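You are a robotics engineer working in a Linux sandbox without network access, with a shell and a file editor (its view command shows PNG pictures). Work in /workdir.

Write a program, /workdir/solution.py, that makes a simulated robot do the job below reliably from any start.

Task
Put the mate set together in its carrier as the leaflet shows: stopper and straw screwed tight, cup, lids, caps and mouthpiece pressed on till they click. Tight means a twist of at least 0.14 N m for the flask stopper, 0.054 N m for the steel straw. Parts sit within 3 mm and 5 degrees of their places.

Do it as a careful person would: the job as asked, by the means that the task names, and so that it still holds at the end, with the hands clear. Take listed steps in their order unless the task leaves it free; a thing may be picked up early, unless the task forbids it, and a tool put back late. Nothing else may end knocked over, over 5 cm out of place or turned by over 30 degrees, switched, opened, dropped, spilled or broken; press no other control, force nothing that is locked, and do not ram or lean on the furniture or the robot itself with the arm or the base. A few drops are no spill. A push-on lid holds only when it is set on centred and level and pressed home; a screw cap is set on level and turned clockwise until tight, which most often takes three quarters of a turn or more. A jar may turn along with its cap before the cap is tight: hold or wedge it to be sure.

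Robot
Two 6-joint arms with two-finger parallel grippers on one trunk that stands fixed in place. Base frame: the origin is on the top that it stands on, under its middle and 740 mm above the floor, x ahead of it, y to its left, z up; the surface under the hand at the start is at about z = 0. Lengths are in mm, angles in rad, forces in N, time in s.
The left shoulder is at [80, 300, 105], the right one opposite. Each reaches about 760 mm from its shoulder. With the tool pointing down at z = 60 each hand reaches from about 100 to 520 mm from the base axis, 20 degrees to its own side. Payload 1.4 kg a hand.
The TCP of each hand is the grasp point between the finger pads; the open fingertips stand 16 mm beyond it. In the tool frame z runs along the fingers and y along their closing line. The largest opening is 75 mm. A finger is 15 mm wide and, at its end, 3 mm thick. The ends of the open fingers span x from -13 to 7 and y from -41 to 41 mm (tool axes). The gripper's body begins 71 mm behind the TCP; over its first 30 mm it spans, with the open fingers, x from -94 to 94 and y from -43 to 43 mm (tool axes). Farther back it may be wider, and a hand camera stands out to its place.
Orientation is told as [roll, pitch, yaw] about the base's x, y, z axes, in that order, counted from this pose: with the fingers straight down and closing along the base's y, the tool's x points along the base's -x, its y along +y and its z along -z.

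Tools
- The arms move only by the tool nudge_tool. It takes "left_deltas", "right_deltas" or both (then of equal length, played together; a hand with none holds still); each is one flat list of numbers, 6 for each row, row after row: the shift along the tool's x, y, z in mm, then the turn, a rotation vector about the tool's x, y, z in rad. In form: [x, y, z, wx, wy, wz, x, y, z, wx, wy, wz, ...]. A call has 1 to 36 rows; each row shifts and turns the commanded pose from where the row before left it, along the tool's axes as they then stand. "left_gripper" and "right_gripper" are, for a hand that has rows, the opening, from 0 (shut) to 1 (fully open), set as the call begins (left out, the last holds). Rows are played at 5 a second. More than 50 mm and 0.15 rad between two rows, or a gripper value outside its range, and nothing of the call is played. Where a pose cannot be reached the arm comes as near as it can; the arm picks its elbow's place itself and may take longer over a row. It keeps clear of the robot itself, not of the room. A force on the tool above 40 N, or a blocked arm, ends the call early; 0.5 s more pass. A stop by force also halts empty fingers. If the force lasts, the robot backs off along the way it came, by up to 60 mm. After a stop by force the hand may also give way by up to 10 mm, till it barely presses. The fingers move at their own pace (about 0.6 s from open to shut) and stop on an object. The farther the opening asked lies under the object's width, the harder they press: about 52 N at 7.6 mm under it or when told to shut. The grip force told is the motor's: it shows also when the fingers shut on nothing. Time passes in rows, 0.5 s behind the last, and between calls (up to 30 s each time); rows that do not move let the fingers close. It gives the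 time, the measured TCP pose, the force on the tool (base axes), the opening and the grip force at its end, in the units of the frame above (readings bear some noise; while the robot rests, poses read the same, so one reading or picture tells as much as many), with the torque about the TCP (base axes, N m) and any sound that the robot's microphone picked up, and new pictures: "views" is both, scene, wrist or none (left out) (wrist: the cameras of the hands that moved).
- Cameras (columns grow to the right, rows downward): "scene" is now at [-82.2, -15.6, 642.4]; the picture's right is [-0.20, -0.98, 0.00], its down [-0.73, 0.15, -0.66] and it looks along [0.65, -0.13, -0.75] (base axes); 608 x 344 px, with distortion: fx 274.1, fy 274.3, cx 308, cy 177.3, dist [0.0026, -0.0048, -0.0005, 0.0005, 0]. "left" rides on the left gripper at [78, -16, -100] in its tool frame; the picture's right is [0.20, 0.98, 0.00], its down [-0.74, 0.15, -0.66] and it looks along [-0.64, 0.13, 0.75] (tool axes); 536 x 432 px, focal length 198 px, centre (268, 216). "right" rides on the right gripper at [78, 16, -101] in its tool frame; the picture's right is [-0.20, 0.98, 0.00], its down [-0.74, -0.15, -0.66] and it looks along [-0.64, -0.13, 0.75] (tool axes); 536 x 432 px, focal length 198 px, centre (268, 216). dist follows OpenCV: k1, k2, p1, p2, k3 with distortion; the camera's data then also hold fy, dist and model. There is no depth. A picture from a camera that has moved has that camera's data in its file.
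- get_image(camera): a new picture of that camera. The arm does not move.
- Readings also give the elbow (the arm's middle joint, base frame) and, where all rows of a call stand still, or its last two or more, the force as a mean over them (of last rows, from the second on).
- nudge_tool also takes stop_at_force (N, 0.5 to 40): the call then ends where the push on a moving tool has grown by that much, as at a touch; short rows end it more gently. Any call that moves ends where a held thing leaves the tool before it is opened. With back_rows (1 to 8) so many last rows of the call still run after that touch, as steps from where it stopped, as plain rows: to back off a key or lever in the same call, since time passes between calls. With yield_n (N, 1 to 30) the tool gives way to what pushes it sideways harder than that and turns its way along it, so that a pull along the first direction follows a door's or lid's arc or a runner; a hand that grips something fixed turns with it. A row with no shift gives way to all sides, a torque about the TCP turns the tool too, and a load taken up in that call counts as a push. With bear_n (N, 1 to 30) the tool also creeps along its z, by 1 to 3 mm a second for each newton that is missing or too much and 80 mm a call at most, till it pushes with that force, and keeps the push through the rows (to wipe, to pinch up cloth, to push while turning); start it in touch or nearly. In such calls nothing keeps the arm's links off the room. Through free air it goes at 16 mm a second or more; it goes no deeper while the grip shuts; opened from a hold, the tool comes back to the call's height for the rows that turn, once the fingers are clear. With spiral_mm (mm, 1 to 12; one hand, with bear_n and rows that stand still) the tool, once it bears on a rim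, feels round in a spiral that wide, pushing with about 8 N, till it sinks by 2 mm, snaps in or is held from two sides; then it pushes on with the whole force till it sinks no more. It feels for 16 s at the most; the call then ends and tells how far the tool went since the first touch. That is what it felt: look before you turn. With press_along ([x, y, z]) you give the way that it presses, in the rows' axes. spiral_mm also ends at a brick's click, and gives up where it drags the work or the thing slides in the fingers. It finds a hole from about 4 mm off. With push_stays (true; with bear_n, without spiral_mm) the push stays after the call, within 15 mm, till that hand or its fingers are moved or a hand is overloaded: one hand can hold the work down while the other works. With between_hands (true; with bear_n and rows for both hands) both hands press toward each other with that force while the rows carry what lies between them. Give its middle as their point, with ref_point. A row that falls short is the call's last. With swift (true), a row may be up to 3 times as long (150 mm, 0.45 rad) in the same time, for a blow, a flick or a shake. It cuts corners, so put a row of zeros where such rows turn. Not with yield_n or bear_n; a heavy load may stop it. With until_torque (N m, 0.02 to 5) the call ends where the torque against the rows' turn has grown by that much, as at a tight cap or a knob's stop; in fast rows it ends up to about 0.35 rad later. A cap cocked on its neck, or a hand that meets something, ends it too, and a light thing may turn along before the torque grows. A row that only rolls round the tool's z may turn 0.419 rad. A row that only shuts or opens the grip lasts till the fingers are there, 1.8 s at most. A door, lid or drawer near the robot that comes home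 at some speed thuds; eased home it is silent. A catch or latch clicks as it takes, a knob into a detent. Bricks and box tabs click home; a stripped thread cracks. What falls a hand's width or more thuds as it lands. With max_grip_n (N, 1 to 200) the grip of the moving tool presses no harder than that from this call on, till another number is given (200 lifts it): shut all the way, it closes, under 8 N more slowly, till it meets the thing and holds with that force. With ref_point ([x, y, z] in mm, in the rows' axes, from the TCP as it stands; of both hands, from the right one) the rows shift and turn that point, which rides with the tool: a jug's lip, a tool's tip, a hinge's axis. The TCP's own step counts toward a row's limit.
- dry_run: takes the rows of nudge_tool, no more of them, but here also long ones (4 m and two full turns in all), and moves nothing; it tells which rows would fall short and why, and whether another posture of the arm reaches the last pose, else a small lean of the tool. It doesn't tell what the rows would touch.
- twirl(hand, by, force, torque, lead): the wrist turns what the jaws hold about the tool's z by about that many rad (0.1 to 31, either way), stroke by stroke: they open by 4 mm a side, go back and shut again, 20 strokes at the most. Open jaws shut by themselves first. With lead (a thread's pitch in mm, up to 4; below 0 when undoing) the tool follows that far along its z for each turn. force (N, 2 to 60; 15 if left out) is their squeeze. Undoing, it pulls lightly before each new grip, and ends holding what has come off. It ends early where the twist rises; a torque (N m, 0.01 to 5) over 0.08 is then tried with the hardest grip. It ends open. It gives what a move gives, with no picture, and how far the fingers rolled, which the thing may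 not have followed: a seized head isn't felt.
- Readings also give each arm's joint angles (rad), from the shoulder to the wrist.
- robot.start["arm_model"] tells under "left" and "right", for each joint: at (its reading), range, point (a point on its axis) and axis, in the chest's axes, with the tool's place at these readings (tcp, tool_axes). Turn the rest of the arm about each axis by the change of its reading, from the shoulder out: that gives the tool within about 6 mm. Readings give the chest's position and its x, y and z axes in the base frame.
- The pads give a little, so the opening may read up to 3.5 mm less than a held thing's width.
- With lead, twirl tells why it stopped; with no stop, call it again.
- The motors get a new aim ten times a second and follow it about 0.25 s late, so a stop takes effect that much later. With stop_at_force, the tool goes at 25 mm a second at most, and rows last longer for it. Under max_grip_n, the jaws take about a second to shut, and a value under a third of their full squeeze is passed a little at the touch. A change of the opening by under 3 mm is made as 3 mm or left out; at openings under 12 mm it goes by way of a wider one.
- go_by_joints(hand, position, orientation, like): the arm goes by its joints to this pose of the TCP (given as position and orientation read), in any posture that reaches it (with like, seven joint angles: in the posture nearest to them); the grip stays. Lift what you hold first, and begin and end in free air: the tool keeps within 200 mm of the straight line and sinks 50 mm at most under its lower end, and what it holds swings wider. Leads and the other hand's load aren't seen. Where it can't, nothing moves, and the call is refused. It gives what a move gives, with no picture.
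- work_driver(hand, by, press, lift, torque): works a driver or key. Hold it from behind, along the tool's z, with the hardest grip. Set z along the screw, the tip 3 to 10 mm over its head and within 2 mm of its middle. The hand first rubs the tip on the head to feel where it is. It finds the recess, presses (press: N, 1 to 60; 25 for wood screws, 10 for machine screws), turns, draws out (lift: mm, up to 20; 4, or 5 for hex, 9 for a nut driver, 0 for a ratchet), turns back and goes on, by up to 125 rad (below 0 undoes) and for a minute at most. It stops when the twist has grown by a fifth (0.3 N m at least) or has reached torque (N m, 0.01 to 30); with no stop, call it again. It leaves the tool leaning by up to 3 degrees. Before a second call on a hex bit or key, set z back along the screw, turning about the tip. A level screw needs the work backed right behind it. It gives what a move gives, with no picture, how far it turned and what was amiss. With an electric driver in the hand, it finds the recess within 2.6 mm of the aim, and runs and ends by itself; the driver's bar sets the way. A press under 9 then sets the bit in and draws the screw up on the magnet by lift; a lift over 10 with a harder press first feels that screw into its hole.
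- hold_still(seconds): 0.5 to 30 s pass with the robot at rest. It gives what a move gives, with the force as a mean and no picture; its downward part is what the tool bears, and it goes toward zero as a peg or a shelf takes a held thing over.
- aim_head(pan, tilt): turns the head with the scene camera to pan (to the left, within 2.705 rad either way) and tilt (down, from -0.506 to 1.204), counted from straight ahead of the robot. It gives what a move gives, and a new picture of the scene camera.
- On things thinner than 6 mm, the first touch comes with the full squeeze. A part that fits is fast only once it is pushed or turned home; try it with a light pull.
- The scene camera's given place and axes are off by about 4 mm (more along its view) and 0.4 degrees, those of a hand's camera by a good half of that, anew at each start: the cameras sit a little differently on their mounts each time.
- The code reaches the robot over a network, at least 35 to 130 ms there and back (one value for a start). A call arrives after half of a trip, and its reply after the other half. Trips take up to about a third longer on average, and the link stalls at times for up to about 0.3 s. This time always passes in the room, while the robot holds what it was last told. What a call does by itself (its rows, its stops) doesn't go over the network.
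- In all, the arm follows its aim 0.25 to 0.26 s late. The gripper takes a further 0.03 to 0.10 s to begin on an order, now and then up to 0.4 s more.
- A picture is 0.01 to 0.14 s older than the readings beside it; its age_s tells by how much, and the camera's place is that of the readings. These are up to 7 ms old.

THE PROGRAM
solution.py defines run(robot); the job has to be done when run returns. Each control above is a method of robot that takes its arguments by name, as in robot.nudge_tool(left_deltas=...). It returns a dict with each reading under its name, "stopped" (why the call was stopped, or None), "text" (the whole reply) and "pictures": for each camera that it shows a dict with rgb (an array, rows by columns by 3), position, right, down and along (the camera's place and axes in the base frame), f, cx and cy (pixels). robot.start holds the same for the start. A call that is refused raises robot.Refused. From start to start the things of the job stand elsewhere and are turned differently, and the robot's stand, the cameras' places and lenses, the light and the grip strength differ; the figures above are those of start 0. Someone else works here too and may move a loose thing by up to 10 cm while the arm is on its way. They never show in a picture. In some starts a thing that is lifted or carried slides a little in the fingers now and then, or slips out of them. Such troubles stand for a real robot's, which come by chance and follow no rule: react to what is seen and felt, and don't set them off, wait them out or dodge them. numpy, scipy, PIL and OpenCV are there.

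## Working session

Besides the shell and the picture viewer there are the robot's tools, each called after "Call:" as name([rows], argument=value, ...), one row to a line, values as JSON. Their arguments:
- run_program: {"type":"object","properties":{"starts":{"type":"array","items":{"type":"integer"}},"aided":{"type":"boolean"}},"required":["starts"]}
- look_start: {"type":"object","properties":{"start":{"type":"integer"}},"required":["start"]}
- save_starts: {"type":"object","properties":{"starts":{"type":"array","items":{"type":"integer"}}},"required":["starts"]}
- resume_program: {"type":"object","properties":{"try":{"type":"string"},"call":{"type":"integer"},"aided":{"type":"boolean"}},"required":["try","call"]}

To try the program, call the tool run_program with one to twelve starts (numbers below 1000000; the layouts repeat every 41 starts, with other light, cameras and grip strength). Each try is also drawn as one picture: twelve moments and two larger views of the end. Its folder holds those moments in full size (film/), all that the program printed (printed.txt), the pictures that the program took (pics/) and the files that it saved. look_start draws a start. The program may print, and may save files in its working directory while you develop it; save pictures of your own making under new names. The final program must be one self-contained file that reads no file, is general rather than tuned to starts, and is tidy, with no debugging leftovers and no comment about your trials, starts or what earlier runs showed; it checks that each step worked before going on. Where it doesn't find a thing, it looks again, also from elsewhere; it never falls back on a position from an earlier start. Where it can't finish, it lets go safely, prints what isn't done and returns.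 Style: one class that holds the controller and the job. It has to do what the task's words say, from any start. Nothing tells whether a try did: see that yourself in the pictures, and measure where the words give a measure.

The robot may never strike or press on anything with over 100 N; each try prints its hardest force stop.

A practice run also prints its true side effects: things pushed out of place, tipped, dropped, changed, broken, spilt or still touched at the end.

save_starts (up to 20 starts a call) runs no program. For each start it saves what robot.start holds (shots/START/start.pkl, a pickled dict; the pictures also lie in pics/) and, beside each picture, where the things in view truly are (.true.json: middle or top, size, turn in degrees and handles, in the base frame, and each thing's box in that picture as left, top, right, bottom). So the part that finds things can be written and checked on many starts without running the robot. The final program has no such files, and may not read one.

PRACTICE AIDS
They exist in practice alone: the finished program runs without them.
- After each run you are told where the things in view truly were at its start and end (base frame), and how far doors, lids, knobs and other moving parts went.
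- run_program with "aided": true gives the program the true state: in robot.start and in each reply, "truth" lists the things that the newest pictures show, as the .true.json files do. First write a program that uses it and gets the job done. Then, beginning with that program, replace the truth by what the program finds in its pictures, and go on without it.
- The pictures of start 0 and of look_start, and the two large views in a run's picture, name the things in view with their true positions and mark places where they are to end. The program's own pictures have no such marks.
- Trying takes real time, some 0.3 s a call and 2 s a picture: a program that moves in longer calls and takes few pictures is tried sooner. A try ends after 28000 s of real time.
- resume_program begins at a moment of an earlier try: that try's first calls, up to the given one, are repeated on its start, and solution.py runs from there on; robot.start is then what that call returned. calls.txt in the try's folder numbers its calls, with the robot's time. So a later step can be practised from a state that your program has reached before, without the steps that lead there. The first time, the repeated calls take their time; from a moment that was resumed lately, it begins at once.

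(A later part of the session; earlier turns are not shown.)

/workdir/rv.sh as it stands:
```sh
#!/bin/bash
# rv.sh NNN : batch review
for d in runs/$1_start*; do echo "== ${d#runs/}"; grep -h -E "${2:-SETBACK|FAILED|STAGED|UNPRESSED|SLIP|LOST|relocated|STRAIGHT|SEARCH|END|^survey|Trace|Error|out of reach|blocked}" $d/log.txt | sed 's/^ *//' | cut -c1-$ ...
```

Call:
run_program(starts=[46,12,19,23,34,36], aided=true)

```text
start 46: the program ran to its end; ended at 2235 s after 1024 calls; force stops 0; side effects: none; picture: runs/028_start46/film.png
truly, at the start (base frame, mm): mate carrier middle [242.0, -209.0, 37.0], turned 93.0 degrees; red flask middle [640.0, 147.0, 93.0], turned 130.0 degrees; yerba tin middle [460.0, 92.0, 50.0], turned -139.0 degrees; sugar tin middle [284.0, -488.0, 39.0], turned -29.0 degrees; wooden mate cup middle [463.0, -334.0, 44.0], turned -43.0 degrees; straw filter middle [411.0, -241.0, 26.0], turned 104.0 degrees; flask stopper middle [408.0, -90.0, 16.0], turned 76.0 degrees; steel flask cup middle [377.0, -175.0, 27.0], turned -53.0 degrees; green pouring lid middle [306.0, 169.0, 21.0], turned -157.0 degrees; green spout cap middle [472.0, -16.0, 9.0], turned 91.0 degrees; yellow pouring lid middle [348.0, -318.0, 21.0], turned -169.0 degrees; yellow spout cap middle [589.0, -457.0, 9.0], turned 87.0 degrees; steel straw middle [412.0, -519.0, 72.0], turned -80.0 degrees; blue mouthpiece middle [421.0, -568.0, 42.0], turned -80.0 degrees; straw holder middle [412.0, -519.0, 20.0], turned 10.0 degrees
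truly, at the end (base frame, mm): mate carrier middle [242.0, -209.0, 37.0], turned 93.0 degrees; red flask middle [249.0, -333.0, 107.0], turned 80.0 degrees; yerba tin middle [244.0, -255.0, 64.0], turned 176.0 degrees; sugar tin middle [240.0, -184.0, 53.0], turned 44.0 degrees; wooden mate cup middle [237.0, -117.0, 58.0], turned 20.0 degrees; straw filter middle [233.0, -63.0, 40.0], turned 91.0 degrees; steel flask cup middle [249.0, -333.0, 198.0], turned -130.0 degrees; green pouring lid middle [244.0, -255.0, 128.0], turned 97.0 degrees; green spout cap middle [244.0, -255.0, 145.0], turned 24.0 degrees; yellow pouring lid middle [240.0, -184.0, 106.0], turned -51.0 degrees; yellow spout cap middle [240.0, -184.0, 123.0], turned 138.0 degrees; steel straw middle [233.0, -63.0, 122.0], turned 28.0 degrees; blue mouthpiece middle [233.0, -63.0, 185.0], turned 11.0 degrees; straw holder middle [410.0, -517.0, 20.0], turned 10.0 degrees
The mate set is put together.

start 12: the program ran to its end; ended at 4020 s after 2240 calls; force stops 0; side effects: none; picture: runs/028_start12/film.png
truly, at the start (base frame, mm): mate carrier middle [213.0, -226.0, 37.0], turned 75.0 degrees; red flask middle [424.0, 34.0, 93.0], turned 41.0 degrees; yerba tin middle [259.0, 23.0, 50.0], turned 109.0 degrees; sugar tin middle [370.0, -109.0, 39.0], turned 112.0 degrees; wooden mate cup middle [239.0, -468.0, 44.0], turned 70.0 degrees; straw filter middle [398.0, -171.0, 26.0], turned 120.0 degrees; flask stopper middle [447.0, 265.0, 16.0], turned 23.0 degrees; steel flask cup middle [531.0, 173.0, 27.0], turned 179.0 degrees; green pouring lid middle [415.0, 168.0, 21.0], turned 36.0 degrees; green spout cap middle [349.0, 54.0, 9.0], turned 179.0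 degrees; yellow pouring lid middle [474.0, -197.0, 21.0], turned 141.0 degrees; yellow spout cap middle [499.0, -394.0, 9.0], turned -64.0 degrees; steel straw middle [388.0, -492.0, 72.0], turned -96.0 degrees; blue mouthpiece middle [383.0, -542.0, 42.0], turned -96.0 degrees; straw holder middle [388.0, -492.0, 20.0], turned -6.0 degrees
truly, at the end (base frame, mm): mate carrier middle [214.0, -227.0, 37.0], turned 76.0 degrees; red flask middle [183.0, -348.0, 107.0], turned -54.0 degrees; yerba tin middle [203.0, -272.0, 64.0], turned 120.0 degrees; sugar tin middle [220.0, -204.0, 53.0], turned 87.0 degrees; wooden mate cup middle [237.0, -138.0, 58.0], turned 134.0 degrees; straw filter middle [250.0, -86.0, 40.0], turned 76.0 degrees; steel flask cup middle [183.0, -348.0, 198.0], turned 112.0 degrees; green pouring lid middle [203.0, -272.0, 128.0], turned -18.0 degrees; green spout cap middle [203.0, -272.0, 145.0], turned 142.0 degrees; yellow pouring lid middle [220.0, -204.0, 106.0], turned 51.0 degrees; yellow spout cap middle [514.0, -364.0, 9.0], turned -58.0 degrees; steel straw middle [250.0, -86.0, 122.0], turned 18.0 degrees; blue mouthpiece middle [250.0, -86.0, 185.0], turned -10.0 degrees; straw holder middle [388.0, -491.0, 20.0], turned -6.0 degrees
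Not done: stopper, yellow cap (no way to bring the yellow cap to its place).

start 19: the program ran to its end; ended at 2744 s after 1101 calls; force stops 0; side effects: none; picture: runs/028_start19/film.png
truly, at the start (base frame, mm): mate carrier middle [217.0, -138.0, 37.0], turned 88.0 degrees; red flask middle [559.0, 242.0, 93.0], turned -133.0 degrees; yerba tin middle [447.0, 207.0, 50.0], turned -111.0 degrees; sugar tin middle [216.0, -449.0, 39.0], turned 128.0 degrees; wooden mate cup middle [607.0, -403.0, 44.0], turned 41.0 degrees; straw filter middle [450.0, -120.0, 26.0], turned 111.0 degrees; flask stopper middle [219.0, 346.0, 16.0], turned 38.0 degrees; steel flask cup middle [363.0, 108.0, 27.0], turned -145.0 degrees; green pouring lid middle [243.0, 245.0, 21.0], turned -145.0 degrees; green spout cap middle [519.0, -111.0, 9.0], turned 0.0 degrees; yellow pouring lid middle [626.0, -527.0, 21.0], turned 156.0 degrees; yellow spout cap middle [368.0, -426.0, 9.0], turned 60.0 degrees; steel straw middle [469.0, -334.0, 72.0], turned -83.0 degrees; blue mouthpiece middle [476.0, -384.0, 42.0], turned -83.0 degrees; straw holder middle [469.0, -334.0, 20.0], turned 7.0 degrees
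truly, at the end (base frame, mm): mate carrier middle [217.0, -138.0, 37.0], turned 88.0 degrees; red flask middle [214.0, -263.0, 107.0], turned 154.0 degrees; yerba tin middle [216.0, -183.0, 64.0], turned -170.0 degrees; sugar tin middle [219.0, -114.0, 53.0], turned -153.0 degrees; wooden mate cup middle [220.0, -46.0, 58.0], turned 84.0 degrees; straw filter middle [222.0, 8.0, 40.0], turned 88.0 degrees; flask stopper middle [214.0, -263.0, 201.0], turned 9.0 degrees; steel flask cup middle [363.0, 108.0, 27.0], turned -145.0 degrees; green pouring lid middle [243.0, 245.0, 21.0], turned -145.0 degrees; green spout cap middle [520.0, -111.0, 9.0], turned 1.0 degrees; yellow pouring lid middle [626.0, -527.0, 21.0], turned 156.0 degrees; yellow spout cap middle [368.0, -426.0, 9.0], turned 60.0 degrees; steel straw middle [500.0, -46.0, 7.0], turned 3.0 degrees; blue mouthpiece middle [475.0, -384.0, 42.0], turned -83.0 degrees
Not done: straw, yellow lid, green lid, steel cup, mouthpiece, yellow cap, green cap (the straw is not to be found).

start 23: the program ran to its end; ended at 1330 s after 582 calls; force stops 0; side effects: none; picture: runs/028_start23/film.png
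truly, at the start (base frame, mm): mate carrier middle [212.0, -311.0, 37.0], turned -86.0 degrees; red flask middle [514.0, -140.0, 93.0], turned 108.0 degrees; yerba tin middle [500.0, 179.0, 50.0], turned 50.0 degrees; sugar tin middle [398.0, -463.0, 39.0], turned -84.0 degrees; wooden mate cup middle [346.0, -225.0, 44.0], turned 99.0 degrees; straw filter middle [548.0, -611.0, 26.0], turned 20.0 degrees; flask stopper middle [344.0, -348.0, 16.0], turned 91.0 degrees; steel flask cup middle [352.0, -117.0, 27.0], turned 69.0 degrees; green pouring lid middle [521.0, 46.0, 21.0], turned -126.0 degrees; green spout cap middle [272.0, -83.0, 9.0], turned 129.0 degrees; yellow pouring lid middle [540.0, -720.0, 21.0], turned -138.0 degrees; yellow spout cap middle [465.0, -558.0, 9.0], turned 47.0 degrees; steel straw middle [479.0, -420.0, 72.0], turned -89.0 degrees; blue mouthpiece middle [480.0, -470.0, 42.0], turned -89.0 degrees; straw holder middle [479.0, -420.0, 20.0], turned 1.0 degrees
truly, at the end (base frame, mm): mate carrier middle [212.0, -311.0, 37.0], turned -86.0 degrees; red flask middle [203.0, -188.0, 107.0], turned 101.0 degrees; yerba tin middle [208.0, -265.0, 64.0], turned -10.0 degrees; sugar tin middle [214.0, -336.0, 53.0], turned -106.0 degrees; wooden mate cup middle [218.0, -404.0, 58.0], turned -6.0 degrees; straw filter middle [221.0, -457.0, 40.0], turned 92.0 degrees; flask stopper middle [203.0, -188.0, 201.0], turned -154.0 degrees; steel flask cup middle [352.0, -117.0, 27.0], turned 69.0 degrees; green pouring lid middle [208.0, -265.0, 128.0], turned -143.0 degrees; green spout cap middle [272.0, -83.0, 9.0], turned 129.0 degrees; yellow pouring lid middle [518.0, -809.0, 21.0], turned -138.0 degrees; yellow spout cap middle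 [465.0, -558.0, 9.0], turned 47.0 degrees; steel straw middle [221.0, -457.0, 122.0], turned -107.0 degrees; blue mouthpiece middle [479.0, -470.0, 42.0], turned -89.0 degrees
Not done: yellow lid, steel cup, mouthpiece, yellow cap, green cap (no way to bring the yellow lid to its place).

start 34: the program ran to its end; ended at 2326 s after 1041 calls; force stops 0; side effects: none; picture: runs/028_start34/film.png
truly, at the start (base frame, mm): mate carrier middle [252.0, -196.0, 37.0], turned 89.0 degrees; red flask middle [468.0, 351.0, 93.0], turned -89.0 degrees; yerba tin middle [215.0, 244.0, 50.0], turned -78.0 degrees; sugar tin middle [402.0, -514.0, 39.0], turned -164.0 degrees; wooden mate cup middle [372.0, -124.0, 44.0], turned -71.0 degrees; straw filter middle [451.0, -215.0, 26.0], turned 125.0 degrees; flask stopper middle [506.0, -21.0, 16.0], turned -8.0 degrees; steel flask cup middle [312.0, 57.0, 27.0], turned 175.0 degrees; green pouring lid middle [545.0, 184.0, 21.0], turned 86.0 degrees; green spout cap middle [422.0, 46.0, 9.0], turned -157.0 degrees; yellow pouring lid middle [523.0, -485.0, 21.0], turned 37.0 degrees; yellow spout cap middle [680.0, -495.0, 9.0], turned 141.0 degrees; steel straw middle [381.0, -351.0, 72.0], turned -110.0 degrees; blue mouthpiece middle [365.0, -398.0, 42.0], turned -110.0 degrees; straw holder middle [381.0, -351.0, 20.0], turned -20.0 degrees; leaflet middle [661.0, -151.0, 133.0], turned -91.0 degrees
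truly, at the end (base frame, mm): mate carrier middle [252.0, -196.0, 37.0], turned 89.0 degrees; red flask middle [248.0, -320.0, 107.0], turned -176.0 degrees; yerba tin middle [250.0, -242.0, 64.0], turned -100.0 degrees; sugar tin middle [253.0, -171.0, 53.0], turned -95.0 degrees; wooden mate cup middle [254.0, -104.0, 58.0], turned -45.0 degrees; straw filter middle [256.0, -50.0, 40.0], turned 88.0 degrees; steel flask cup middle [248.0, -320.0, 198.0], turned 171.0 degrees; green pouring lid middle [250.0, -242.0, 128.0], turned 28.0 degrees; green spout cap middle [250.0, -242.0, 145.0], turned 107.0 degrees; yellow pouring lid middle [253.0, -171.0, 106.0], turned 115.0 degrees; yellow spout cap middle [253.0, -171.0, 123.0], turned -168.0 degrees; steel straw middle [256.0, -50.0, 122.0], turned 9.0 degrees; blue mouthpiece middle [256.0, -50.0, 185.0], turned -62.0 degrees
The mate set is put together.

start 36: the program ran to its end; ended at 1981 s after 858 calls; force stops 0; side effects: none; picture: runs/028_start36/film.png
truly, at the start (base frame, mm): mate carrier middle [165.0, 38.0, 37.0], turned 93.0 degrees; red flask middle [129.0, 390.0, 93.0], turned -27.0 degrees; yerba tin middle [513.0, 620.0, 50.0], turned 66.0 degrees; sugar tin middle [449.0, -336.0, 39.0], turned -127.0 degrees; wooden mate cup middle [409.0, 186.0, 44.0], turned -94.0 degrees; straw filter middle [477.0, -24.0, 26.0], turned 126.0 degrees; flask stopper middle [299.0, 98.0, 16.0], turned 81.0 degrees; steel flask cup middle [308.0, 674.0, 27.0], turned 23.0 degrees; green pouring lid middle [351.0, 347.0, 21.0], turned 115.0 degrees; green spout cap middle [459.0, 373.0, 9.0], turned -3.0 degrees; yellow pouring lid middle [450.0, -191.0, 21.0], turned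 -79.0 degrees; yellow spout cap middle [391.0, 67.0, 9.0], turned 123.0 degrees; steel straw middle [340.0, -121.0, 72.0], turned -111.0 degrees; blue mouthpiece middle [322.0, -167.0, 42.0], turned -111.0 degrees; straw holder middle [340.0, -121.0, 20.0], turned -21.0 degrees; leaflet middle [617.0, 164.0, 133.0], turned -91.0 degrees
truly, at the end (base frame, mm): mate carrier middle [165.0, 38.0, 37.0], turned 93.0 degrees; red flask middle [172.0, -85.0, 107.0], turned -175.0 degrees; yerba tin middle [168.0, -9.0, 64.0], turned -40.0 degrees; sugar tin middle [164.0, 61.0, 53.0], turned -47.0 degrees; wooden mate cup middle [159.0, 130.0, 58.0], turned -169.0 degrees; straw filter middle [157.0, 184.0, 40.0], turned 90.0 degrees; steel flask cup middle [172.0, -85.0, 198.0], turned -108.0 degrees; green pouring lid middle [168.0, -9.0, 128.0], turned 35.0 degrees; green spout cap middle [168.0, -9.0, 145.0], turned -96.0 degrees; yellow pouring lid middle [164.0, 61.0, 106.0], turned -21.0 degrees; yellow spout cap middle [164.0, 61.0, 123.0], turned 92.0 degrees; steel straw middle [157.0, 184.0, 122.0], turned -45.0 degrees; blue mouthpiece middle [319.0, 226.0, 7.0], turned -43.0 degrees
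Not done: stopper, mouthpiece (the mouthpiece is not where it was).
```

```bash
cd /workdir; ./rv.sh 028 | grep -v 'SEARCH filter'
```

```text
== 028_start12
survey 
184 SLIP? filter 3 moved [-0.2 -0.9 -1.2] turn 2.3 err [ 0.4 -3.5 -0.8] lean 1.3 true 1
648 out of reach: right hand out of reach, approached as far as the arm can: row 3 (row 3: joint 4 at its end (1 is at the shoulder); short by 9.0 mm and 0.035 rad)
648 !! {'right hand out of reach, approached as far as the arm can': 'row 3 (row 3: joint 4 at its end (1 is at the shoulder); short by 9.0 mm and 0.035 rad)'}
652 SETBACK stopper : the fingers missed the stopper | leaflet:6 | missed set()
655 out of reach: right hand out of reach, approached as far as the arm can: row 1 (row 1: joint 4 at its end (1 is at the shoulder); short by 11.0 mm and 0.017 rad)
655 !! {'right hand out of reach, approached as far as the arm can': 'row 1 (row 1: joint 4 at its end (1 is at the shoulder); short by 11.0 mm and 0.017 rad)'}
675 out of reach: right hand out of reach, approached as far as the arm can: row 2 (row 2: joint 4 at its end (1 is at the shoulder); short by 6.0 mm and 0.035 rad)
675 !! {'right hand out of reach, approached as far as the arm can': 'row 2 (row 2: joint 4 at its end (1 is at the shoulder); short by 6.0 mm and 0.035 rad)'}
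681 out of reach: right hand out of reach, approached as far as the arm can: row 1 (row 1: joint 4 at its end (1 is at the shoulder); short by 22.0 mm and 0.105 rad)
681 !! {'right hand out of reach, approached as far as the arm can': 'row 1 (row 1: joint 4 at its end (1 is at the shoulder); short by 22.0 mm and 0.105 rad)'}
685 SETBACK stopper : the fingers missed the stopper | flask:6 stopper:8 leaflet:6 | missed {'stopper'}
688 out of reach: right hand out of reach, approached as far as the arm can: row 1 (row 1: joint 4 at its end (1 is at the shoulder); short by 19.0 mm and 0.07 rad)
688 !! {'right hand out of reach, approached as far as the arm can': 'row 1 (row 1: joint 4 at its end (1 is at the shoulder); short by 19.0 mm and 0.07 rad)'}
693 SEARCH stopper stopper yaw 20 z 186 tilt 0 xy [181.0, -346.0]
712 out of reach: right hand out of reach, approached as far as the arm can: row 2 (row 2: joint 4 at its end (1 is at the shoulder); short by 7.0 mm and 0.035 rad)
712 !! {'right hand out of reach, approached as far as the arm can': 'row 2 (row 2: joint 4 at its end (1 is at the shoulder); short by 7.0 mm and 0.035 rad)'}
717 out of reach: right hand out of reach, approached as far as the arm can: row 1 (row 1: joint 4 at its end (1 is at the shoulder); short by 23.0 mm and 0.122 rad)
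717 !! {'right hand out of reach, approached as far as the arm can': 'row 1 (row 1: joint 4 at its end (1 is at the shoulder); short by 23.0 mm and 0.122 rad)'}
723 out of reach: right hand out of reach, approached as far as the arm can: row 1 (row 1: joint 4 at its end (1 is at the shoulder); short by 18.0 mm and 0.087 rad)
723 !! {'right hand out of reach, approached as far as the arm can': 'row 1 (row 1: joint 4 at its end (1 is at the shoulder); short by 18.0 mm and 0.087 rad)'}
728 out of reach: right hand out of reach, approached as far as the arm can: row 1 (row 1: joint 4 at its end (1 is at the shoulder); short by 20.0 mm and 0.087 rad)
728 !! {'right hand out of reach, approached as far as the arm can': 'row 1 (row 1: joint 4 at its end (1 is at the shoulder); short by 20.0 mm and 0.087 rad)'}
733 out of reach: right hand out of reach, approached as far as the arm can: row 1 (row 1: joint 4 at its end (1 is at the shoulder); short by 17.0 mm and 0.087 rad)
733 !! {'right hand out of reach, approached as far as the arm can': 'row 1 (row 1: joint 4 at its end (1 is at the shoulder); short by 17.0 mm and 0.087 rad)'}
739 out of reach: right hand out of reach, approached as far as the arm can: row 1 (row 1: joint 4 at its end (1 is at the shoulder); short by 24.0 mm and 0.105 rad)
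739 !! {'right hand out of reach, approached as far as the arm can': 'row 1 (row 1: joint 4 at its end (1 is at the shoulder); short by 24.0 mm and 0.105 rad)'}
744 out of reach: right hand out of reach, approached as far as the arm can: row 1 (row 1: joint 4 at its end (1 is at the shoulder); short by 21.0 mm and 0.105 rad)
744 !! {'right hand out of reach, approached as far as the arm can': 'row 1 (row 1: joint 4 at its end (1 is at the shoulder); short by 21.0 mm and 0.105 rad)'}
749 out of reach: right hand out of reach, approached as far as the arm can: row 1 (row 1: joint 4 at its end (1 is at the shoulder); short by 20.0 mm and 0.087 rad)
749 !! {'right hand out of reach, approached as far as the arm can': 'row 1 (row 1: joint 4 at its end (1 is at the shoulder); short by 20.0 mm and 0.087 rad)'}
755 out of reach: right hand out of reach, approached as far as the arm can: row 1 (row 1: joint 4 at its end (1 is at the shoulder); short by 22.0 mm and 0.105 rad)
755 !! {'right hand out of reach, approached as far as the arm can': 'row 1 (row 1: joint 4 at its end (1 is at the shoulder); short by 22.0 mm and 0.105 rad)'}
760 out of reach: right hand out of reach, approached as far as the arm can: row 1 (row 1: joint 4 at its end (1 is at the shoulder); short by 23.0 mm and 0.105 rad)
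760 !! {'right hand out of reach, approached as far as the arm can': 'row 1 (row 1: joint 4 at its end (1 is at the shoulder); short by 23.0 mm and 0.105 rad)'}
765 out of reach: right hand out of reach, approached as far as the arm can: row 1 (row 1: joint 4 at its end (1 is at the shoulder); short by 22.0 mm and 0.105 rad)
765 !! {'right hand out of reach, approached as far as the arm can': 'row 1 (row 1: joint 4 at its end (1 is at the shoulder); short by 22.0 mm and 0.105 rad)'}
771 out of reach: right hand out of reach, approached as far as the arm can: row 1 (row 1: joint 4 at its end (1 is at the shoulder); short by 25.0 mm and 0.122 rad)
771 !! {'right hand out of reach, approached as far as the arm can': 'row 1 (row 1: joint 4 at its end (1 is at the shoulder); short by 25.0 mm and 0.122 rad)'}
776 out of reach: right hand out of reach, approached as far as the arm can: row 1 (row 1: joint 4 at its end (1 is at the shoulder); short by 25.0 mm and 0.122 rad)
776 !! {'right hand out of reach, approached as far as the arm can': 'row 1 (row 1: joint 4 at its end (1 is at the shoulder); short by 25.0 mm and 0.122 rad)'}
781 out of reach: right hand out of reach, approached as far as the arm can: row 1 (row 1: joint 4 at its end (1 is at the shoulder); short by 23.0 mm and 0.105 rad)
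781 !! {'right hand out of reach, approached as far as the arm can': 'row 1 (row 1: joint 4 at its end (1 is at the shoulder); short by 23.0 mm and 0.105 rad)'}
787 out of reach: right hand out of reach, approached as far as the arm can: row 1 (row 1: joint 4 at its end (1 is at the shoulder); short by 24.0 mm and 0.105 rad)
787 !! {'right hand out of reach, approached as far as the arm can': 'row 1 (row 1: joint 4 at its end (1 is at the shoulder); short by 24.0 mm and 0.105 rad)'}
792 out of reach: right hand out of reach, approached as far as the arm can: row 1 (row 1: joint 4 at its end (1 is at the shoulder); short by 23.0 mm and 0.105 rad)
792 !! {'right hand out of reach, approached as far as the arm can': 'row 1 (row 1: joint 4 at its end (1 is at the shoulder); short by 23.0 mm and 0.105 rad)'}
797 out of reach: right hand out of reach, approached as far as the arm can: row 1 (row 1: joint 4 at its end (1 is at the shoulder); short by 24.0 mm and 0.105 rad)
797 !! {'right hand out of reach, approached as far as the arm can': 'row 1 (row 1: joint 4 at its end (1 is at the shoulder); short by 24.0 mm and 0.105 rad)'}
803 out of reach: right hand out of reach, approached as far as the arm can: row 1 (row 1: joint 4 at its end (1 is at the shoulder); short by 23.0 mm and 0.105 rad)
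803 !! {'right hand out of reach, approached as far as the arm can': 'row 1 (row 1: joint 4 at its end (1 is at the shoulder); short by 23.0 mm and 0.105 rad)'}
808 out of reach: right hand out of reach, approached as far as the arm can: row 1 (row 1: joint 4 at its end (1 is at the shoulder); short by 25.0 mm and 0.122 rad)
808 !! {'right hand out of reach, approached as far as the arm can': 'row 1 (row 1: joint 4 at its end (1 is at the shoulder); short by 25.0 mm and 0.122 rad)'}
813 out of reach: right hand out of reach, approached as far as the arm can: row 1 (row 1: joint 4 at its end (1 is at the shoulder); short by 24.0 mm and 0.105 rad)
813 !! {'right hand out of reach, approached as far as the arm can': 'row 1 (row 1: joint 4 at its end (1 is at the shoulder); short by 24.0 mm and 0.105 rad)'}
819 out of reach: right hand out of reach, approached as far as the arm can: row 1 (row 1: joint 4 at its end (1 is at the shoulder); short by 22.0 mm and 0.105 rad)
819 !! {'right hand out of reach, approached as far as the arm can': 'row 1 (row 1: joint 4 at its end (1 is at the shoulder); short by 22.0 mm and 0.105 rad)'}
824 out of reach: right hand out of reach, approached as far as the arm can: row 1 (row 1: joint 4 at its end (1 is at the shoulder); short by 25.0 mm and 0.122 rad)
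824 !! {'right hand out of reach, approached as far as the arm can': 'row 1 (row 1: joint 4 at its end (1 is at the shoulder); short by 25.0 mm and 0.122 rad)'}
829 out of reach: right hand out of reach, approached as far as the arm can: row 1 (row 1: joint 4 at its end (1 is at the shoulder); short by 23.0 mm and 0.105 rad)
829 !! {'right hand out of reach, approached as far as the arm can': 'row 1 (row 1: joint 4 at its end (1 is at the shoulder); short by 23.0 mm and 0.105 rad)'}
835 out of reach: right hand out of reach, approached as far as the arm can: row 1 (row 1: joint 4 at its end (1 is at the shoulder); short by 22.0 mm and 0.105 rad)
835 !! {'right hand out of reach, approached as far as the arm can': 'row 1 (row 1: joint 4 at its end (1 is at the shoulder); short by 22.0 mm and 0.105 rad)'}
840 out of reach: right hand out of reach, approached as far as the arm can: row 1 (row 1: joint 4 at its end (1 is at the shoulder); short by 24.0 mm and 0.122 rad)
840 !! {'right hand out of reach, approached as far as the arm can': 'row 1 (row 1: joint 4 at its end (1 is at the shoulder); short by 24.0 mm and 0.122 rad)'}
845 out of reach: right hand out of reach, approached as far as the arm can: row 1 (row 1: joint 4 at its end (1 is at the shoulder); short by 23.0 mm and 0.105 rad)
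845 !! {'right hand out of reach, approached as far as the arm can': 'row 1 (row 1: joint 4 at its end (1 is at the shoulder); short by 23.0 mm and 0.105 rad)'}
851 out of reach: right hand out of reach, approached as far as the arm can: row 1 (row 1: joint 4 at its end (1 is at the shoulder); short by 23.0 mm and 0.105 rad)
851 !! {'right hand out of reach, approached as far as the arm can': 'row 1 (row 1: joint 4 at its end (1 is at the shoulder); short by 23.0 mm and 0.105 rad)'}
856 out of reach: right hand out of reach, approached as far as the arm can: row 1 (row 1: joint 4 at its end (1 is at the shoulder); short by 23.0 mm and 0.105 rad)
856 !! {'right hand out of reach, approached as far as the arm can': 'row 1 (row 1: joint 4 at its end (1 is at the shoulder); short by 23.0 mm and 0.105 rad)'}
861 out of reach: right hand out of reach, approached as far as the arm can: row 1 (row 1: joint 4 at its end (1 is at the shoulder); short by 25.0 mm and 0.105 rad)
861 !! {'right hand out of reach, approached as far as the arm can': 'row 1 (row 1: joint 4 at its end (1 is at the shoulder); short by 25.0 mm and 0.105 rad)'}
867 out of reach: right hand out of reach, approached as far as the arm can: row 1 (row 1: joint 4 at its end (1 is at the shoulder); short by 22.0 mm and 0.105 rad)
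867 !! {'right hand out of reach, approached as far as the arm can': 'row 1 (row 1: joint 4 at its end (1 is at the shoulder); short by 22.0 mm and 0.105 rad)'}
872 out of reach: right hand out of reach, approached as far as the arm can: row 1 (row 1: joint 4 at its end (1 is at the shoulder); short by 23.0 mm and 0.105 rad)
872 !! {'right hand out of reach, approached as far as the arm can': 'row 1 (row 1: joint 4 at its end (1 is at the shoulder); short by 23.0 mm and 0.105 rad)'}
877 out of reach: right hand out of reach, approached as far as the arm can: row 1 (row 1: joint 4 at its end (1 is at the shoulder); short by 24.0 mm and 0.105 rad)
877 !! {'right hand out of reach, approached as far as the arm can': 'row 1 (row 1: joint 4 at its end (1 is at the shoulder); short by 24.0 mm and 0.105 rad)'}
883 out of reach: right hand out of reach, approached as far as the arm can: row 1 (row 1: joint 4 at its end (1 is at the shoulder); short by 23.0 mm and 0.105 rad)
883 !! {'right hand out of reach, approached as far as the arm can': 'row 1 (row 1: joint 4 at its end (1 is at the shoulder); short by 23.0 mm and 0.105 rad)'}
888 out of reach: right hand out of reach, approached as far as the arm can: row 1 (row 1: joint 4 at its end (1 is at the shoulder); short by 22.0 mm and 0.105 rad)
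888 !! {'right hand out of reach, approached as far as the arm can': 'row 1 (row 1: joint 4 at its end (1 is at the shoulder); short by 22.0 mm and 0.105 rad)'}
893 out of reach: right hand out of reach, approached as far as the arm can: row 1 (row 1: joint 4 at its end (1 is at the shoulder); short by 25.0 mm and 0.122 rad)
893 !! {'right hand out of reach, approached as far as the arm can': 'row 1 (row 1: joint 4 at its end (1 is at the shoulder); short by 25.0 mm and 0.122 rad)'}
899 out of reach: right hand out of reach, approached as far as the arm can: row 1 (row 1: joint 4 at its end (1 is at the shoulder); short by 23.0 mm and 0.105 rad)
899 !! {'right hand out of reach, approached as far as the arm can': 'row 1 (row 1: joint 4 at its end (1 is at the shoulder); short by 23.0 mm and 0.105 rad)'}
904 out of reach: right hand out of reach, approached as far as the arm can: row 1 (row 1: joint 4 at its end (1 is at the shoulder); short by 23.0 mm and 0.105 rad)
904 !! {'right hand out of reach, approached as far as the arm can': 'row 1 (row 1: joint 4 at its end (1 is at the shoulder); short by 23.0 mm and 0.105 rad)'}
909 out of reach: right hand out of reach, approached as far as the arm can: row 1 (row 1: joint 4 at its end (1 is at the shoulder); short by 23.0 mm and 0.105 rad)
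909 !! {'right hand out of reach, approached as far as the arm can': 'row 1 (row 1: joint 4 at its end (1 is at the shoulder); short by 23.0 mm and 0.105 rad)'}
915 out of reach: right hand out of reach, approached as far as the arm can: row 1 (row 1: joint 4 at its end (1 is at the shoulder); short by 26.0 mm and 0.122 rad)
915 !! {'right hand out of reach, approached as far as the arm can': 'row 1 (row 1: joint 4 at its end (1 is at the shoulder); short by 26.0 mm and 0.122 rad)'}
920 out of reach: right hand out of reach, approached as far as the arm can: row 1 (row 1: joint 4 at its end (1 is at the shoulder); short by 24.0 mm and 0.105 rad)
920 !! {'right hand out of reach, approached as far as the arm can': 'row 1 (row 1: joint 4 at its end (1 is at the shoulder); short by 24.0 mm and 0.105 rad)'}
< truncated lines 98-405 >
....6 -11.8  -5.7] lean 0.7 true 5
1992 SLIP? yellow cap 0.3 moved [ 1.6 -0.6 -0.3] turn 1.1 err [ 24.3 -12.5  -5.9] lean 2.1 true 5
1997 SLIP? yellow cap 7 moved [-1.   0.8  0.3] turn 1.3 err [ 22.5 -11.3  -6.8] lean 1.6 true 3
2002 SLIP? yellow cap 7 moved [-3.3  0.4  0.5] turn 1.5 err [ 20.  -11.6  -5.5] lean 1.5 true 5
2007 SLIP? yellow cap 0.3 moved [-1.1  0.5  0.2] turn 0.6 err [ 19.1 -11.   -5.2] lean 0.6 true 6
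2012 SLIP? yellow cap 7 moved [ 2.4 -0.  -0.6] turn 4.3 err [ 20.7 -10.7  -5.2] lean 4.1 true 6
2017 SLIP? yellow cap 3 moved [ 2.3 -0.2  0. ] turn 1.6 err [ 22.6 -10.6  -7. ] lean 2.1 true 2
2042 SLIP? yellow cap 0.3 moved [ 0.3 -0.1 -0.1] turn 0.3 err [ 23.7 -10.6  -6. ] lean 0.4 true 4
2047 SLIP? yellow cap 15 moved [-9.6  0.8  1.4] turn 4.1 err [ 14.3 -10.5  -4.6] lean 4.0 true 4
2050 SLIP? yellow cap 7 moved [0.2 1.5 0.3] turn 0.1 err [15.2 -8.4 -3.4] lean 0.3 true 8
2054 SLIP? yellow cap 0.3 moved [-0.1  0.1  0.2] turn 0.7 err [14.6 -8.2 -3.7] lean 0.8 true 8
2059 SLIP? yellow cap 0.3 moved [ 0.6 -0.1 -0.4] turn 0.4 err [15.8 -8.7 -3.8] lean 0.5 true 8
2062 SLIP? yellow cap 0.3 moved [ 0.7 -0.2  0. ] turn 0.1 err [16.7 -9.2 -3.6] lean 0.1 true 7
2065 SLIP? yellow cap 0.3 moved [ 0.4 -0.1 -0. ] turn 0.1 err [17.  -8.5 -4. ] lean 0.8 true 8
2070 SLIP? yellow cap 7 moved [ 2.  -0.7 -0.1] turn 0.7 err [18.8 -9.5 -4.1] lean 1.1 true 8
2075 SLIP? yellow cap 3 moved [ 0.1 -0.2  0.1] turn 0.9 err [ 19.2 -10.3  -4.3] lean 0.9 true 7
2080 SLIP? yellow cap 3 moved [ 0.1 -0.1 -0.1] turn 0.6 err [ 18.6 -10.   -4.4] lean 0.9 true 8
2085 SLIP? yellow cap 7 moved [ 0.4 -0.3 -0. ] turn 0.4 err [ 18.6 -10.3  -4.3] lean 0.2 true 7
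2090 SLIP? yellow cap 0.3 moved [-2.3  1.5 -0.1] turn 1.3 err [16.3 -8.9 -4.9] lean 2.2 true 6
2104 UNPRESSED yellow cap push 36
2104 SETBACK yellow cap : the yellow cap does not click | yellow cap:17 | missed set()
2110 SLIP? yellow cap 15 moved [12.3  1.2 -3. ] turn 3.1 err [28.2 -7.3 -8.9] lean 3.1 true 38
2110 FAILED set_down no room for the hand with the yellow cap
2111 FAILED set_down no clear way for the right hand
2116 SETBACK yellow cap : no way to bring the yellow cap to its place |  | missed set()
2119 SETBACK yellow cap : no way to bring the yellow cap to its place |  | missed set()
2138 SLIP? green cap 15 moved [15.1  5.4 -8.1] turn 7.8 err [16.4  4.2 -7.4] lean 8.6 true 1
2138 UNPRESSED green cap push 36
2138 SETBACK green cap : no clear way for the right hand | green cap:16 | missed set()
2141 SLIP? green cap 0.3 moved [ 0.6  0.2 -0.1] turn 0.3 err [16.5  7.1 -4. ] lean 0.6 true 7
2144 SLIP? green cap 0.3 moved [ 0.4  0.1 -0.1] turn 0.1 err [17.4  6.5 -4.7] lean 0.4 true 8
2155 relocated green cap by 18 green cap yaw -179 z 0 tilt 0 xy [335.0, 46.0] [336.    43.74]
2170 SLIP? green cap 7 moved [11.   1.2 -5.8] turn 7.7 err [13.2  3.4 -5.3] lean 8.2 true 1
2170 UNPRESSED green cap push 3
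2170 SETBACK green cap : no clear way for the right hand | green cap:12 | missed set()
2173 SLIP? green cap 0.3 moved [ 1.1  0.3 -0.2] turn 0.4 err [13.7  4.6 -2.8] lean 0.6 true 7
2176 SLIP? green cap 7 moved [-0.3  1.1 -0. ] turn 1.6 err [13.9  5.5 -2.8] lean 1.5 true 7
2178 SLIP? green cap 0.3 moved [-0.6 -0.4  0.1] turn 0.3 err [12.6  4.7 -2.8] lean 0.5 true 8
2202 SLIP? green cap 3 moved [ 0.1 -2.  -2.9] turn 7.9 err [13.4  2.7 -6.4] lean 8.3 true 1
2206 SLIP? green cap 7 moved [-14.9  -2.8   6.2] turn 8.3 err [-1.5 -3.7 -0.3] lean 8.9 true 9
2229 SETBACK yellow cap : no way to bring the yellow cap to its place | leaflet:7 | missed set()
2232 SETBACK yellow cap : no way to bring the yellow cap to its place | leaflet:7 | missed set()
2234 out of reach: right hand out of reach, approached as far as the arm can: row 1 (row 1: joint 4 at its end (1 is at the shoulder); short by 13.0 mm and 0.052 rad)
2234 !! {'right hand out of reach, approached as far as the arm can': 'row 1 (row 1: joint 4 at its end (1 is at the shoulder); short by 13.0 mm and 0.052 rad)'}
2235 SETBACK yellow cap : no way to bring the yellow cap to its place | leaflet:7 | missed set()
2237 out of reach: right hand out of reach, approached as far as the arm can: row 1 (row 1: joint 4 at its end (1 is at the shoulder); short by 9.0 mm and 0.017 rad)
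2237 !! {'right hand out of reach, approached as far as the arm can': 'row 1 (row 1: joint 4 at its end (1 is at the shoulder); short by 9.0 mm and 0.017 rad)'}
END leaflet:7 | left ['stopper', 'yellow cap'] | 
== 028_start19
2 out of reach: right hand out of reach, approached as far as the arm can: row 12 (row 12: joint 4 at its end (1 is at the shoulder); short by 8.0 mm and 0.0 rad)
2 !! {'right hand out of reach, approached as far as the arm can': 'row 12 (row 12: joint 4 at its end (1 is at the shoulder); short by 8.0 mm and 0.0 rad)'}
survey 
50 LOST sugar tin sugar tin yaw 117 z 0 tilt 0 xy [220.0, -443.0]
50 SETBACK sugar tin : the sugar tin slipped out of the fingers | yellow lid:6 | missed set()
161 out of reach: left hand out of reach, approached as far as the arm can: row 7 (row 7: the arm would meet the other arm; short by 3.0 mm and 0.0 rad)
161 !! {'left hand out of reach, approached as far as the arm can': 'row 7 (row 7: the arm would meet the other arm; short by 3.0 mm and 0.0 rad)'}
161 SETBACK flask : the left hand was stopped on its way |  | missed set()
200 SLIP? flask 3 moved [ 1.3  0.2 -1.3] turn 0.4 err [ 2.6  3.1 -0.5] lean 1.2 true 1
264 SLIP? filter 7 moved [-2.6 -0.9  1.3] turn 6.7 err [0.2 2.9 0.8] lean 6.1 true 0
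269 SLIP? filter 0.3 moved [-0.4 -0.2 -0.5] turn 0.4 err [0.9 2.  0.2] lean 0.9 true 7
274 SLIP? filter 3 moved [0.9 0.3 0.2] turn 1.1 err [1.1 2.  0.2] lean 0.9 true 6
276 SLIP? filter 0.3 moved [0.4 0.  0.2] turn 0.4 err [0.4 2.2 0.2] lean 0.5 true 6
281 SLIP? filter 3 moved [ 0.2  0.1 -0. ] turn 0.6 err [0.6 2.4 0.5] lean 0.4 true 5
287 SLIP? filter 0.3 moved [1.  0.4 1.5] turn 0.9 err [-0.1  4.6  1.8] lean 0.8 true 5
290 SLIP? filter 0.3 moved [-1.6 -0.6 -1.4] turn 0.2 err [-0.1  4.5  0.6] lean 0.8 true 2
295 SLIP? filter 3 moved [-3.2 -1.2  0.4] turn 4.7 err [0.3 2.9 0.6] lean 4.6 true 1
300 SLIP? filter 0.3 moved [-0.3 -0.1 -0.2] turn 0.2 err [1.4 2.4 0.7] lean 0.3 true 6
304 SLIP? filter 0.3 moved [-0. -0. -0.] turn 0.3 err [0.4 3.1 0.6] lean 0.3 true 5
309 SLIP? filter 0.3 moved [ 0.1 -0.   0. ] turn 0.2 err [1.5 2.9 0.6] lean 0.2 true 5
312 SLIP? filter 0.3 moved [0.2 0.  0.2] turn 0.1 err [0.6 2.4 0.5] lean 0.1 true 6
315 SLIP? filter 3 moved [ 1.1  0.4 -0.2] turn 1.7 err [0.6 3.3 1.2] lean 2.6 true 7
321 SLIP? filter 0.3 moved [ 0.   0.1 -0.5] turn 1.2 err [0.4 3.2 0.4] lean 1.3 true 4
374 SLIP? mate cup 3 moved [-1.4  0.  -3.2] turn 1.5 err [ 2.   2.8 -0.1] lean 1.5 true 2
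408 SETBACK straw : the right hand was stopped on its way | yellow lid:8 straw:110 mouthpiece:7 leaflet:6 | missed set()
415 SEARCH straw straw yaw 3 z -3 tilt 90 xy [500.0, -46.0]
499 SETBACK straw : the straw is not to be found | yellow lid:8 straw:200 mouthpiece:7 leaflet:6 | missed {'straw'}
506 SEARCH straw straw yaw 3 z -3 tilt 90 xy [500.0, -46.0]
592 SETBACK straw : the straw is not to be found | yellow lid:8 straw:200 mouthpiece:7 leaflet:6 | missed {'straw'}
635 SETBACK stopper : the stopper is not where it was | stopper:85 yellow lid:8 yellow cap:6 straw:200 mouthpiece:7 holder:6 leaflet:7 | missed {'stopper', 'straw'}
639 relocated stopper by 84 stopper yaw -31 z 0 tilt 0 xy [233.0, 90.0] [234.08  93.23]
851 SEARCH straw straw yaw 3 z -3 tilt 90 xy [500.0, -46.0]
930 SETBACK straw : the straw is not to be found | yellow lid:8 yellow cap:6 straw:200 mouthpiece:7 holder:6 leaflet:7 | missed {'straw'}
938 SEARCH straw straw yaw 3 z -3 tilt 90 xy [500.0, -46.0]
1017 SETBACK straw : the straw is not to be found | yellow lid:8 yellow cap:6 straw:200 mouthpiece:7 holder:6 leaflet:7 | missed {'straw'}
1024 SEARCH straw straw yaw 3 z -3 tilt 90 xy [500.0, -46.0]
1098 SETBACK straw : the straw is not to be found | yellow lid:8 yellow cap:6 straw:200 mouthpiece:7 holder:6 leaflet:7 | missed {'straw'}
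END yellow lid:8 yellow cap:6 straw:200 mouthpiece:7 holder:6 leaflet:7 | left ['straw', 'yellow lid', 'green lid', 'steel cup', 'mouthpiece', 'yellow cap', 'green cap'] | straw t90
== 028_start23
2 out of reach: right hand out of reach, approached as far as the arm can: row 13 (row 13: joint 4 at its end (1 is at the shoulder); short by 13.0 mm and 0.0 rad)
2 !! {'right hand out of reach, approached as far as the arm can': 'row 13 (row 13: joint 4 at its end (1 is at the shoulder); short by 13.0 mm and 0.0 rad)'}
33 SEARCH yellow lid yellow lid yaw -138 z 0 tilt 0 xy [518.0, -809.0]
42 relocated yellow lid by 94 yellow lid yaw -138 z 0 tilt 0 xy [518.0, -809.0] [ 522.89 -811.  ]
survey 
493 SETBACK yellow lid : no way to bring the yellow lid to its place |  | missed set()
496 SETBACK yellow lid : no way to bring the yellow lid to its place |  | missed set()
499 SETBACK yellow lid : no way to bring the yellow lid to its place |  | missed set()
571 SETBACK yellow lid : no way to bring the yellow lid to its place |  | missed set()
573 out of reach: right hand out of reach, approached as far as the arm can: row 3 (row 3: joint 4 at its end (1 is at the shoulder); short by 13.0 mm and 0.0 rad)
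573 !! {'right hand out of reach, approached as far as the arm can': 'row 3 (row 3: joint 4 at its end (1 is at the shoulder); short by 13.0 mm and 0.0 rad)'}
574 SETBACK yellow lid : no way to bring the yellow lid to its place |  | missed set()
576 out of reach: right hand out of reach, approached as far as the arm can: row 1 (row 1: joint 4 at its end (1 is at the shoulder); short by 10.0 mm and 0.0 rad)
576 !! {'right hand out of reach, approached as far as the arm can': 'row 1 (row 1: joint 4 at its end (1 is at the shoulder); short by 10.0 mm and 0.0 rad)'}
577 SETBACK yellow lid : no way to bring the yellow lid to its place |  | missed set()
579 out of reach: right hand out of reach, approached as far as the arm can: row 1 (row 1: joint 4 at its end (1 is at the shoulder); short by 10.0 mm and 0.0 rad)
579 !! {'right hand out of reach, approached as far as the arm can': 'row 1 (row 1: joint 4 at its end (1 is at the shoulder); short by 10.0 mm and 0.0 rad)'}
END  | left ['yellow lid', 'steel cup', 'mouthpiece', 'yellow cap', 'green cap'] | 
== 028_start34
survey 
63 STAGED yellow cap
69 SETBACK sugar tin : the sugar tin is not where it was | sugar tin:59 | missed {'sugar tin'}
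76 SEARCH sugar tin sugar tin yaw -164 z 0 tilt 0 xy [426.0, -569.0]
82 relocated sugar tin by 60 sugar tin yaw -164 z 0 tilt 0 xy [426.0, -569.0] [ 427.   -569.89]
176 SLIP? flask 3 moved [-6.1 -0.8 -0.8] turn 2.6 err [ 2.1  0.1 -0.1] lean 4.3 true 4
234 SLIP? filter 3 moved [-0.9  0.7 -0.3] turn 1.8 err [ 0.8 -0.2 -0.5] lean 3.1 true 1
239 SLIP? filter 0.3 moved [-0.2 -0.4 -0.3] turn 0.3 err [ 1.4 -0.1 -1. ] lean 0.3 true 3
324 SLIP? straw 3 moved [-1.1  0.4 -1.6] turn 2.4 err [ 2.6  0.3 -1.5] lean 3.3 true 2
379 SETBACK straw : the straw does not go into its place |  | missed set()
450 FAILED set_down the straw does not go into its place
978 SLIP? yellow cap 0.3 moved [-1.3  0.5  1.5] turn 0.3 err [ 2.7 -0.8 -0.1] lean 0.2 true 2
1018 SLIP? green cap 0.3 moved [ 0.4  0.6 -0.5] turn 1.1 err [ 2.3 -0.9 -0. ] lean 1.3 true 4
END  | left [] | 
== 028_start36
survey 
77 SETBACK yerba tin : no way to bring the yerba tin to its place |  | missed set()
78 out of reach: left hand out of reach, approached as far as the arm can: row 6 (row 6: joint 4 at its end (1 is at the shoulder); short by 8.0 mm and 0.0 rad)
78 !! {'left hand out of reach, approached as far as the arm can': 'row 6 (row 6: joint 4 at its end (1 is at the shoulder); short by 8.0 mm and 0.0 rad)'}
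80 SETBACK yerba tin : no way to bring the yerba tin to its place |  | missed set()
81 out of reach: left hand out of reach, approached as far as the arm can: row 1 (row 1: joint 4 at its end (1 is at the shoulder); short by 8.0 mm and 0.052 rad)
81 !! {'left hand out of reach, approached as far as the arm can': 'row 1 (row 1: joint 4 at its end (1 is at the shoulder); short by 8.0 mm and 0.052 rad)'}
83 SETBACK yerba tin : no way to bring the yerba tin to its place |  | missed set()
84 out of reach: left hand out of reach, approached as far as the arm can: row 1 (row 1: joint 4 at its end (1 is at the shoulder); short by 8.0 mm and 0.052 rad)
84 !! {'left hand out of reach, approached as far as the arm can': 'row 1 (row 1: joint 4 at its end (1 is at the shoulder); short by 8.0 mm and 0.052 rad)'}
105 SETBACK flask : the left hand was stopped on its way | flask:58 | missed set()
110 relocated flask by 63 flask yaw -47 z 0 tilt 0 xy [226.0, 400.0] [225.58 400.71]
532 SETBACK stopper : the stopper does not sit in its place |  | missed {'stopper'}
541 SETBACK stopper : the stopper is not where it was |  | missed {'stopper'}
548 SETBACK stopper : the stopper is not where it was |  | missed {'stopper'}
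555 SETBACK stopper : the stopper is not where it was |  | missed {'stopper'}
560 SETBACK stopper : the stopper is not where it was |  | missed {'stopper'}
565 SETBACK stopper : the stopper is not where it was |  | missed {'stopper'}
722 UNPRESSED mouthpiece push 17
722 SETBACK mouthpiece : the right hand was stopped on its way | mouthpiece:145 | missed set()
730 SEARCH mouthpiece mouthpiece yaw -43 z -2 tilt 90 xy [319.0, 226.0]
737 relocated mouthpiece by 150 mouthpiece yaw -43 z -2 tilt 90 xy [319.0, 226.0] [322.54 229.21]
739 SETBACK mouthpiece : the mouthpiece is not where it was |  | missed {'mouthpiece'}
744 SETBACK mouthpiece : the mouthpiece is not where it was |  | missed {'mouthpiece'}
845 SETBACK mouthpiece : the mouthpiece is not where it was |  | missed {'mouthpiece'}
850 SETBACK mouthpiece : the mouthpiece is not where it was |  | missed {'mouthpiece'}
855 SETBACK mouthpiece : the mouthpiece is not where it was |  | missed {'mouthpiece'}
END  | left ['stopper', 'mouthpiece'] | mouthpiece t90
== 028_start46
2 out of reach: right hand out of reach, approached as far as the arm can: row 13 (row 13: joint 4 at its end (1 is at the shoulder); short by 11.0 mm and 0.0 rad)
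2 !! {'right hand out of reach, approached as far as the arm can': 'row 13 (row 13: joint 4 at its end (1 is at the shoulder); short by 11.0 mm and 0.0 rad)'}
survey 
67 STAGED yellow cap
158 SLIP? flask 3 moved [ 0.3 -0.4  5.5] turn 0.6 err [ 1.4 -1.4  3.7] lean 1.7 true 2
329 SLIP? straw 3 moved [-0.9  1.3 -0.5] turn 1.8 err [ 0.2 -2.2 -1. ] lean 1.5 true 0
359 SETBACK straw : the straw does not go into its place |  | missed set()
364 SLIP? straw 3 moved [ 0.8 -1.6  0.7] turn 1.9 err [-1.2 -1.5  0.9] lean 2.7 true 2
422 FAILED set_down the straw does not go into its place
962 SLIP? yellow cap 7 moved [-2.   0.4  0.8] turn 0.7 err [ 0.6 -2.9 -0.5] lean 0.6 true 1
971 SLIP? yellow cap 0.3 moved [ 2.   0.5 -0.6] turn 0.2 err [ 1.5 -0.1 -1.2] lean 0.4 true 1
END  | left [] | 
```

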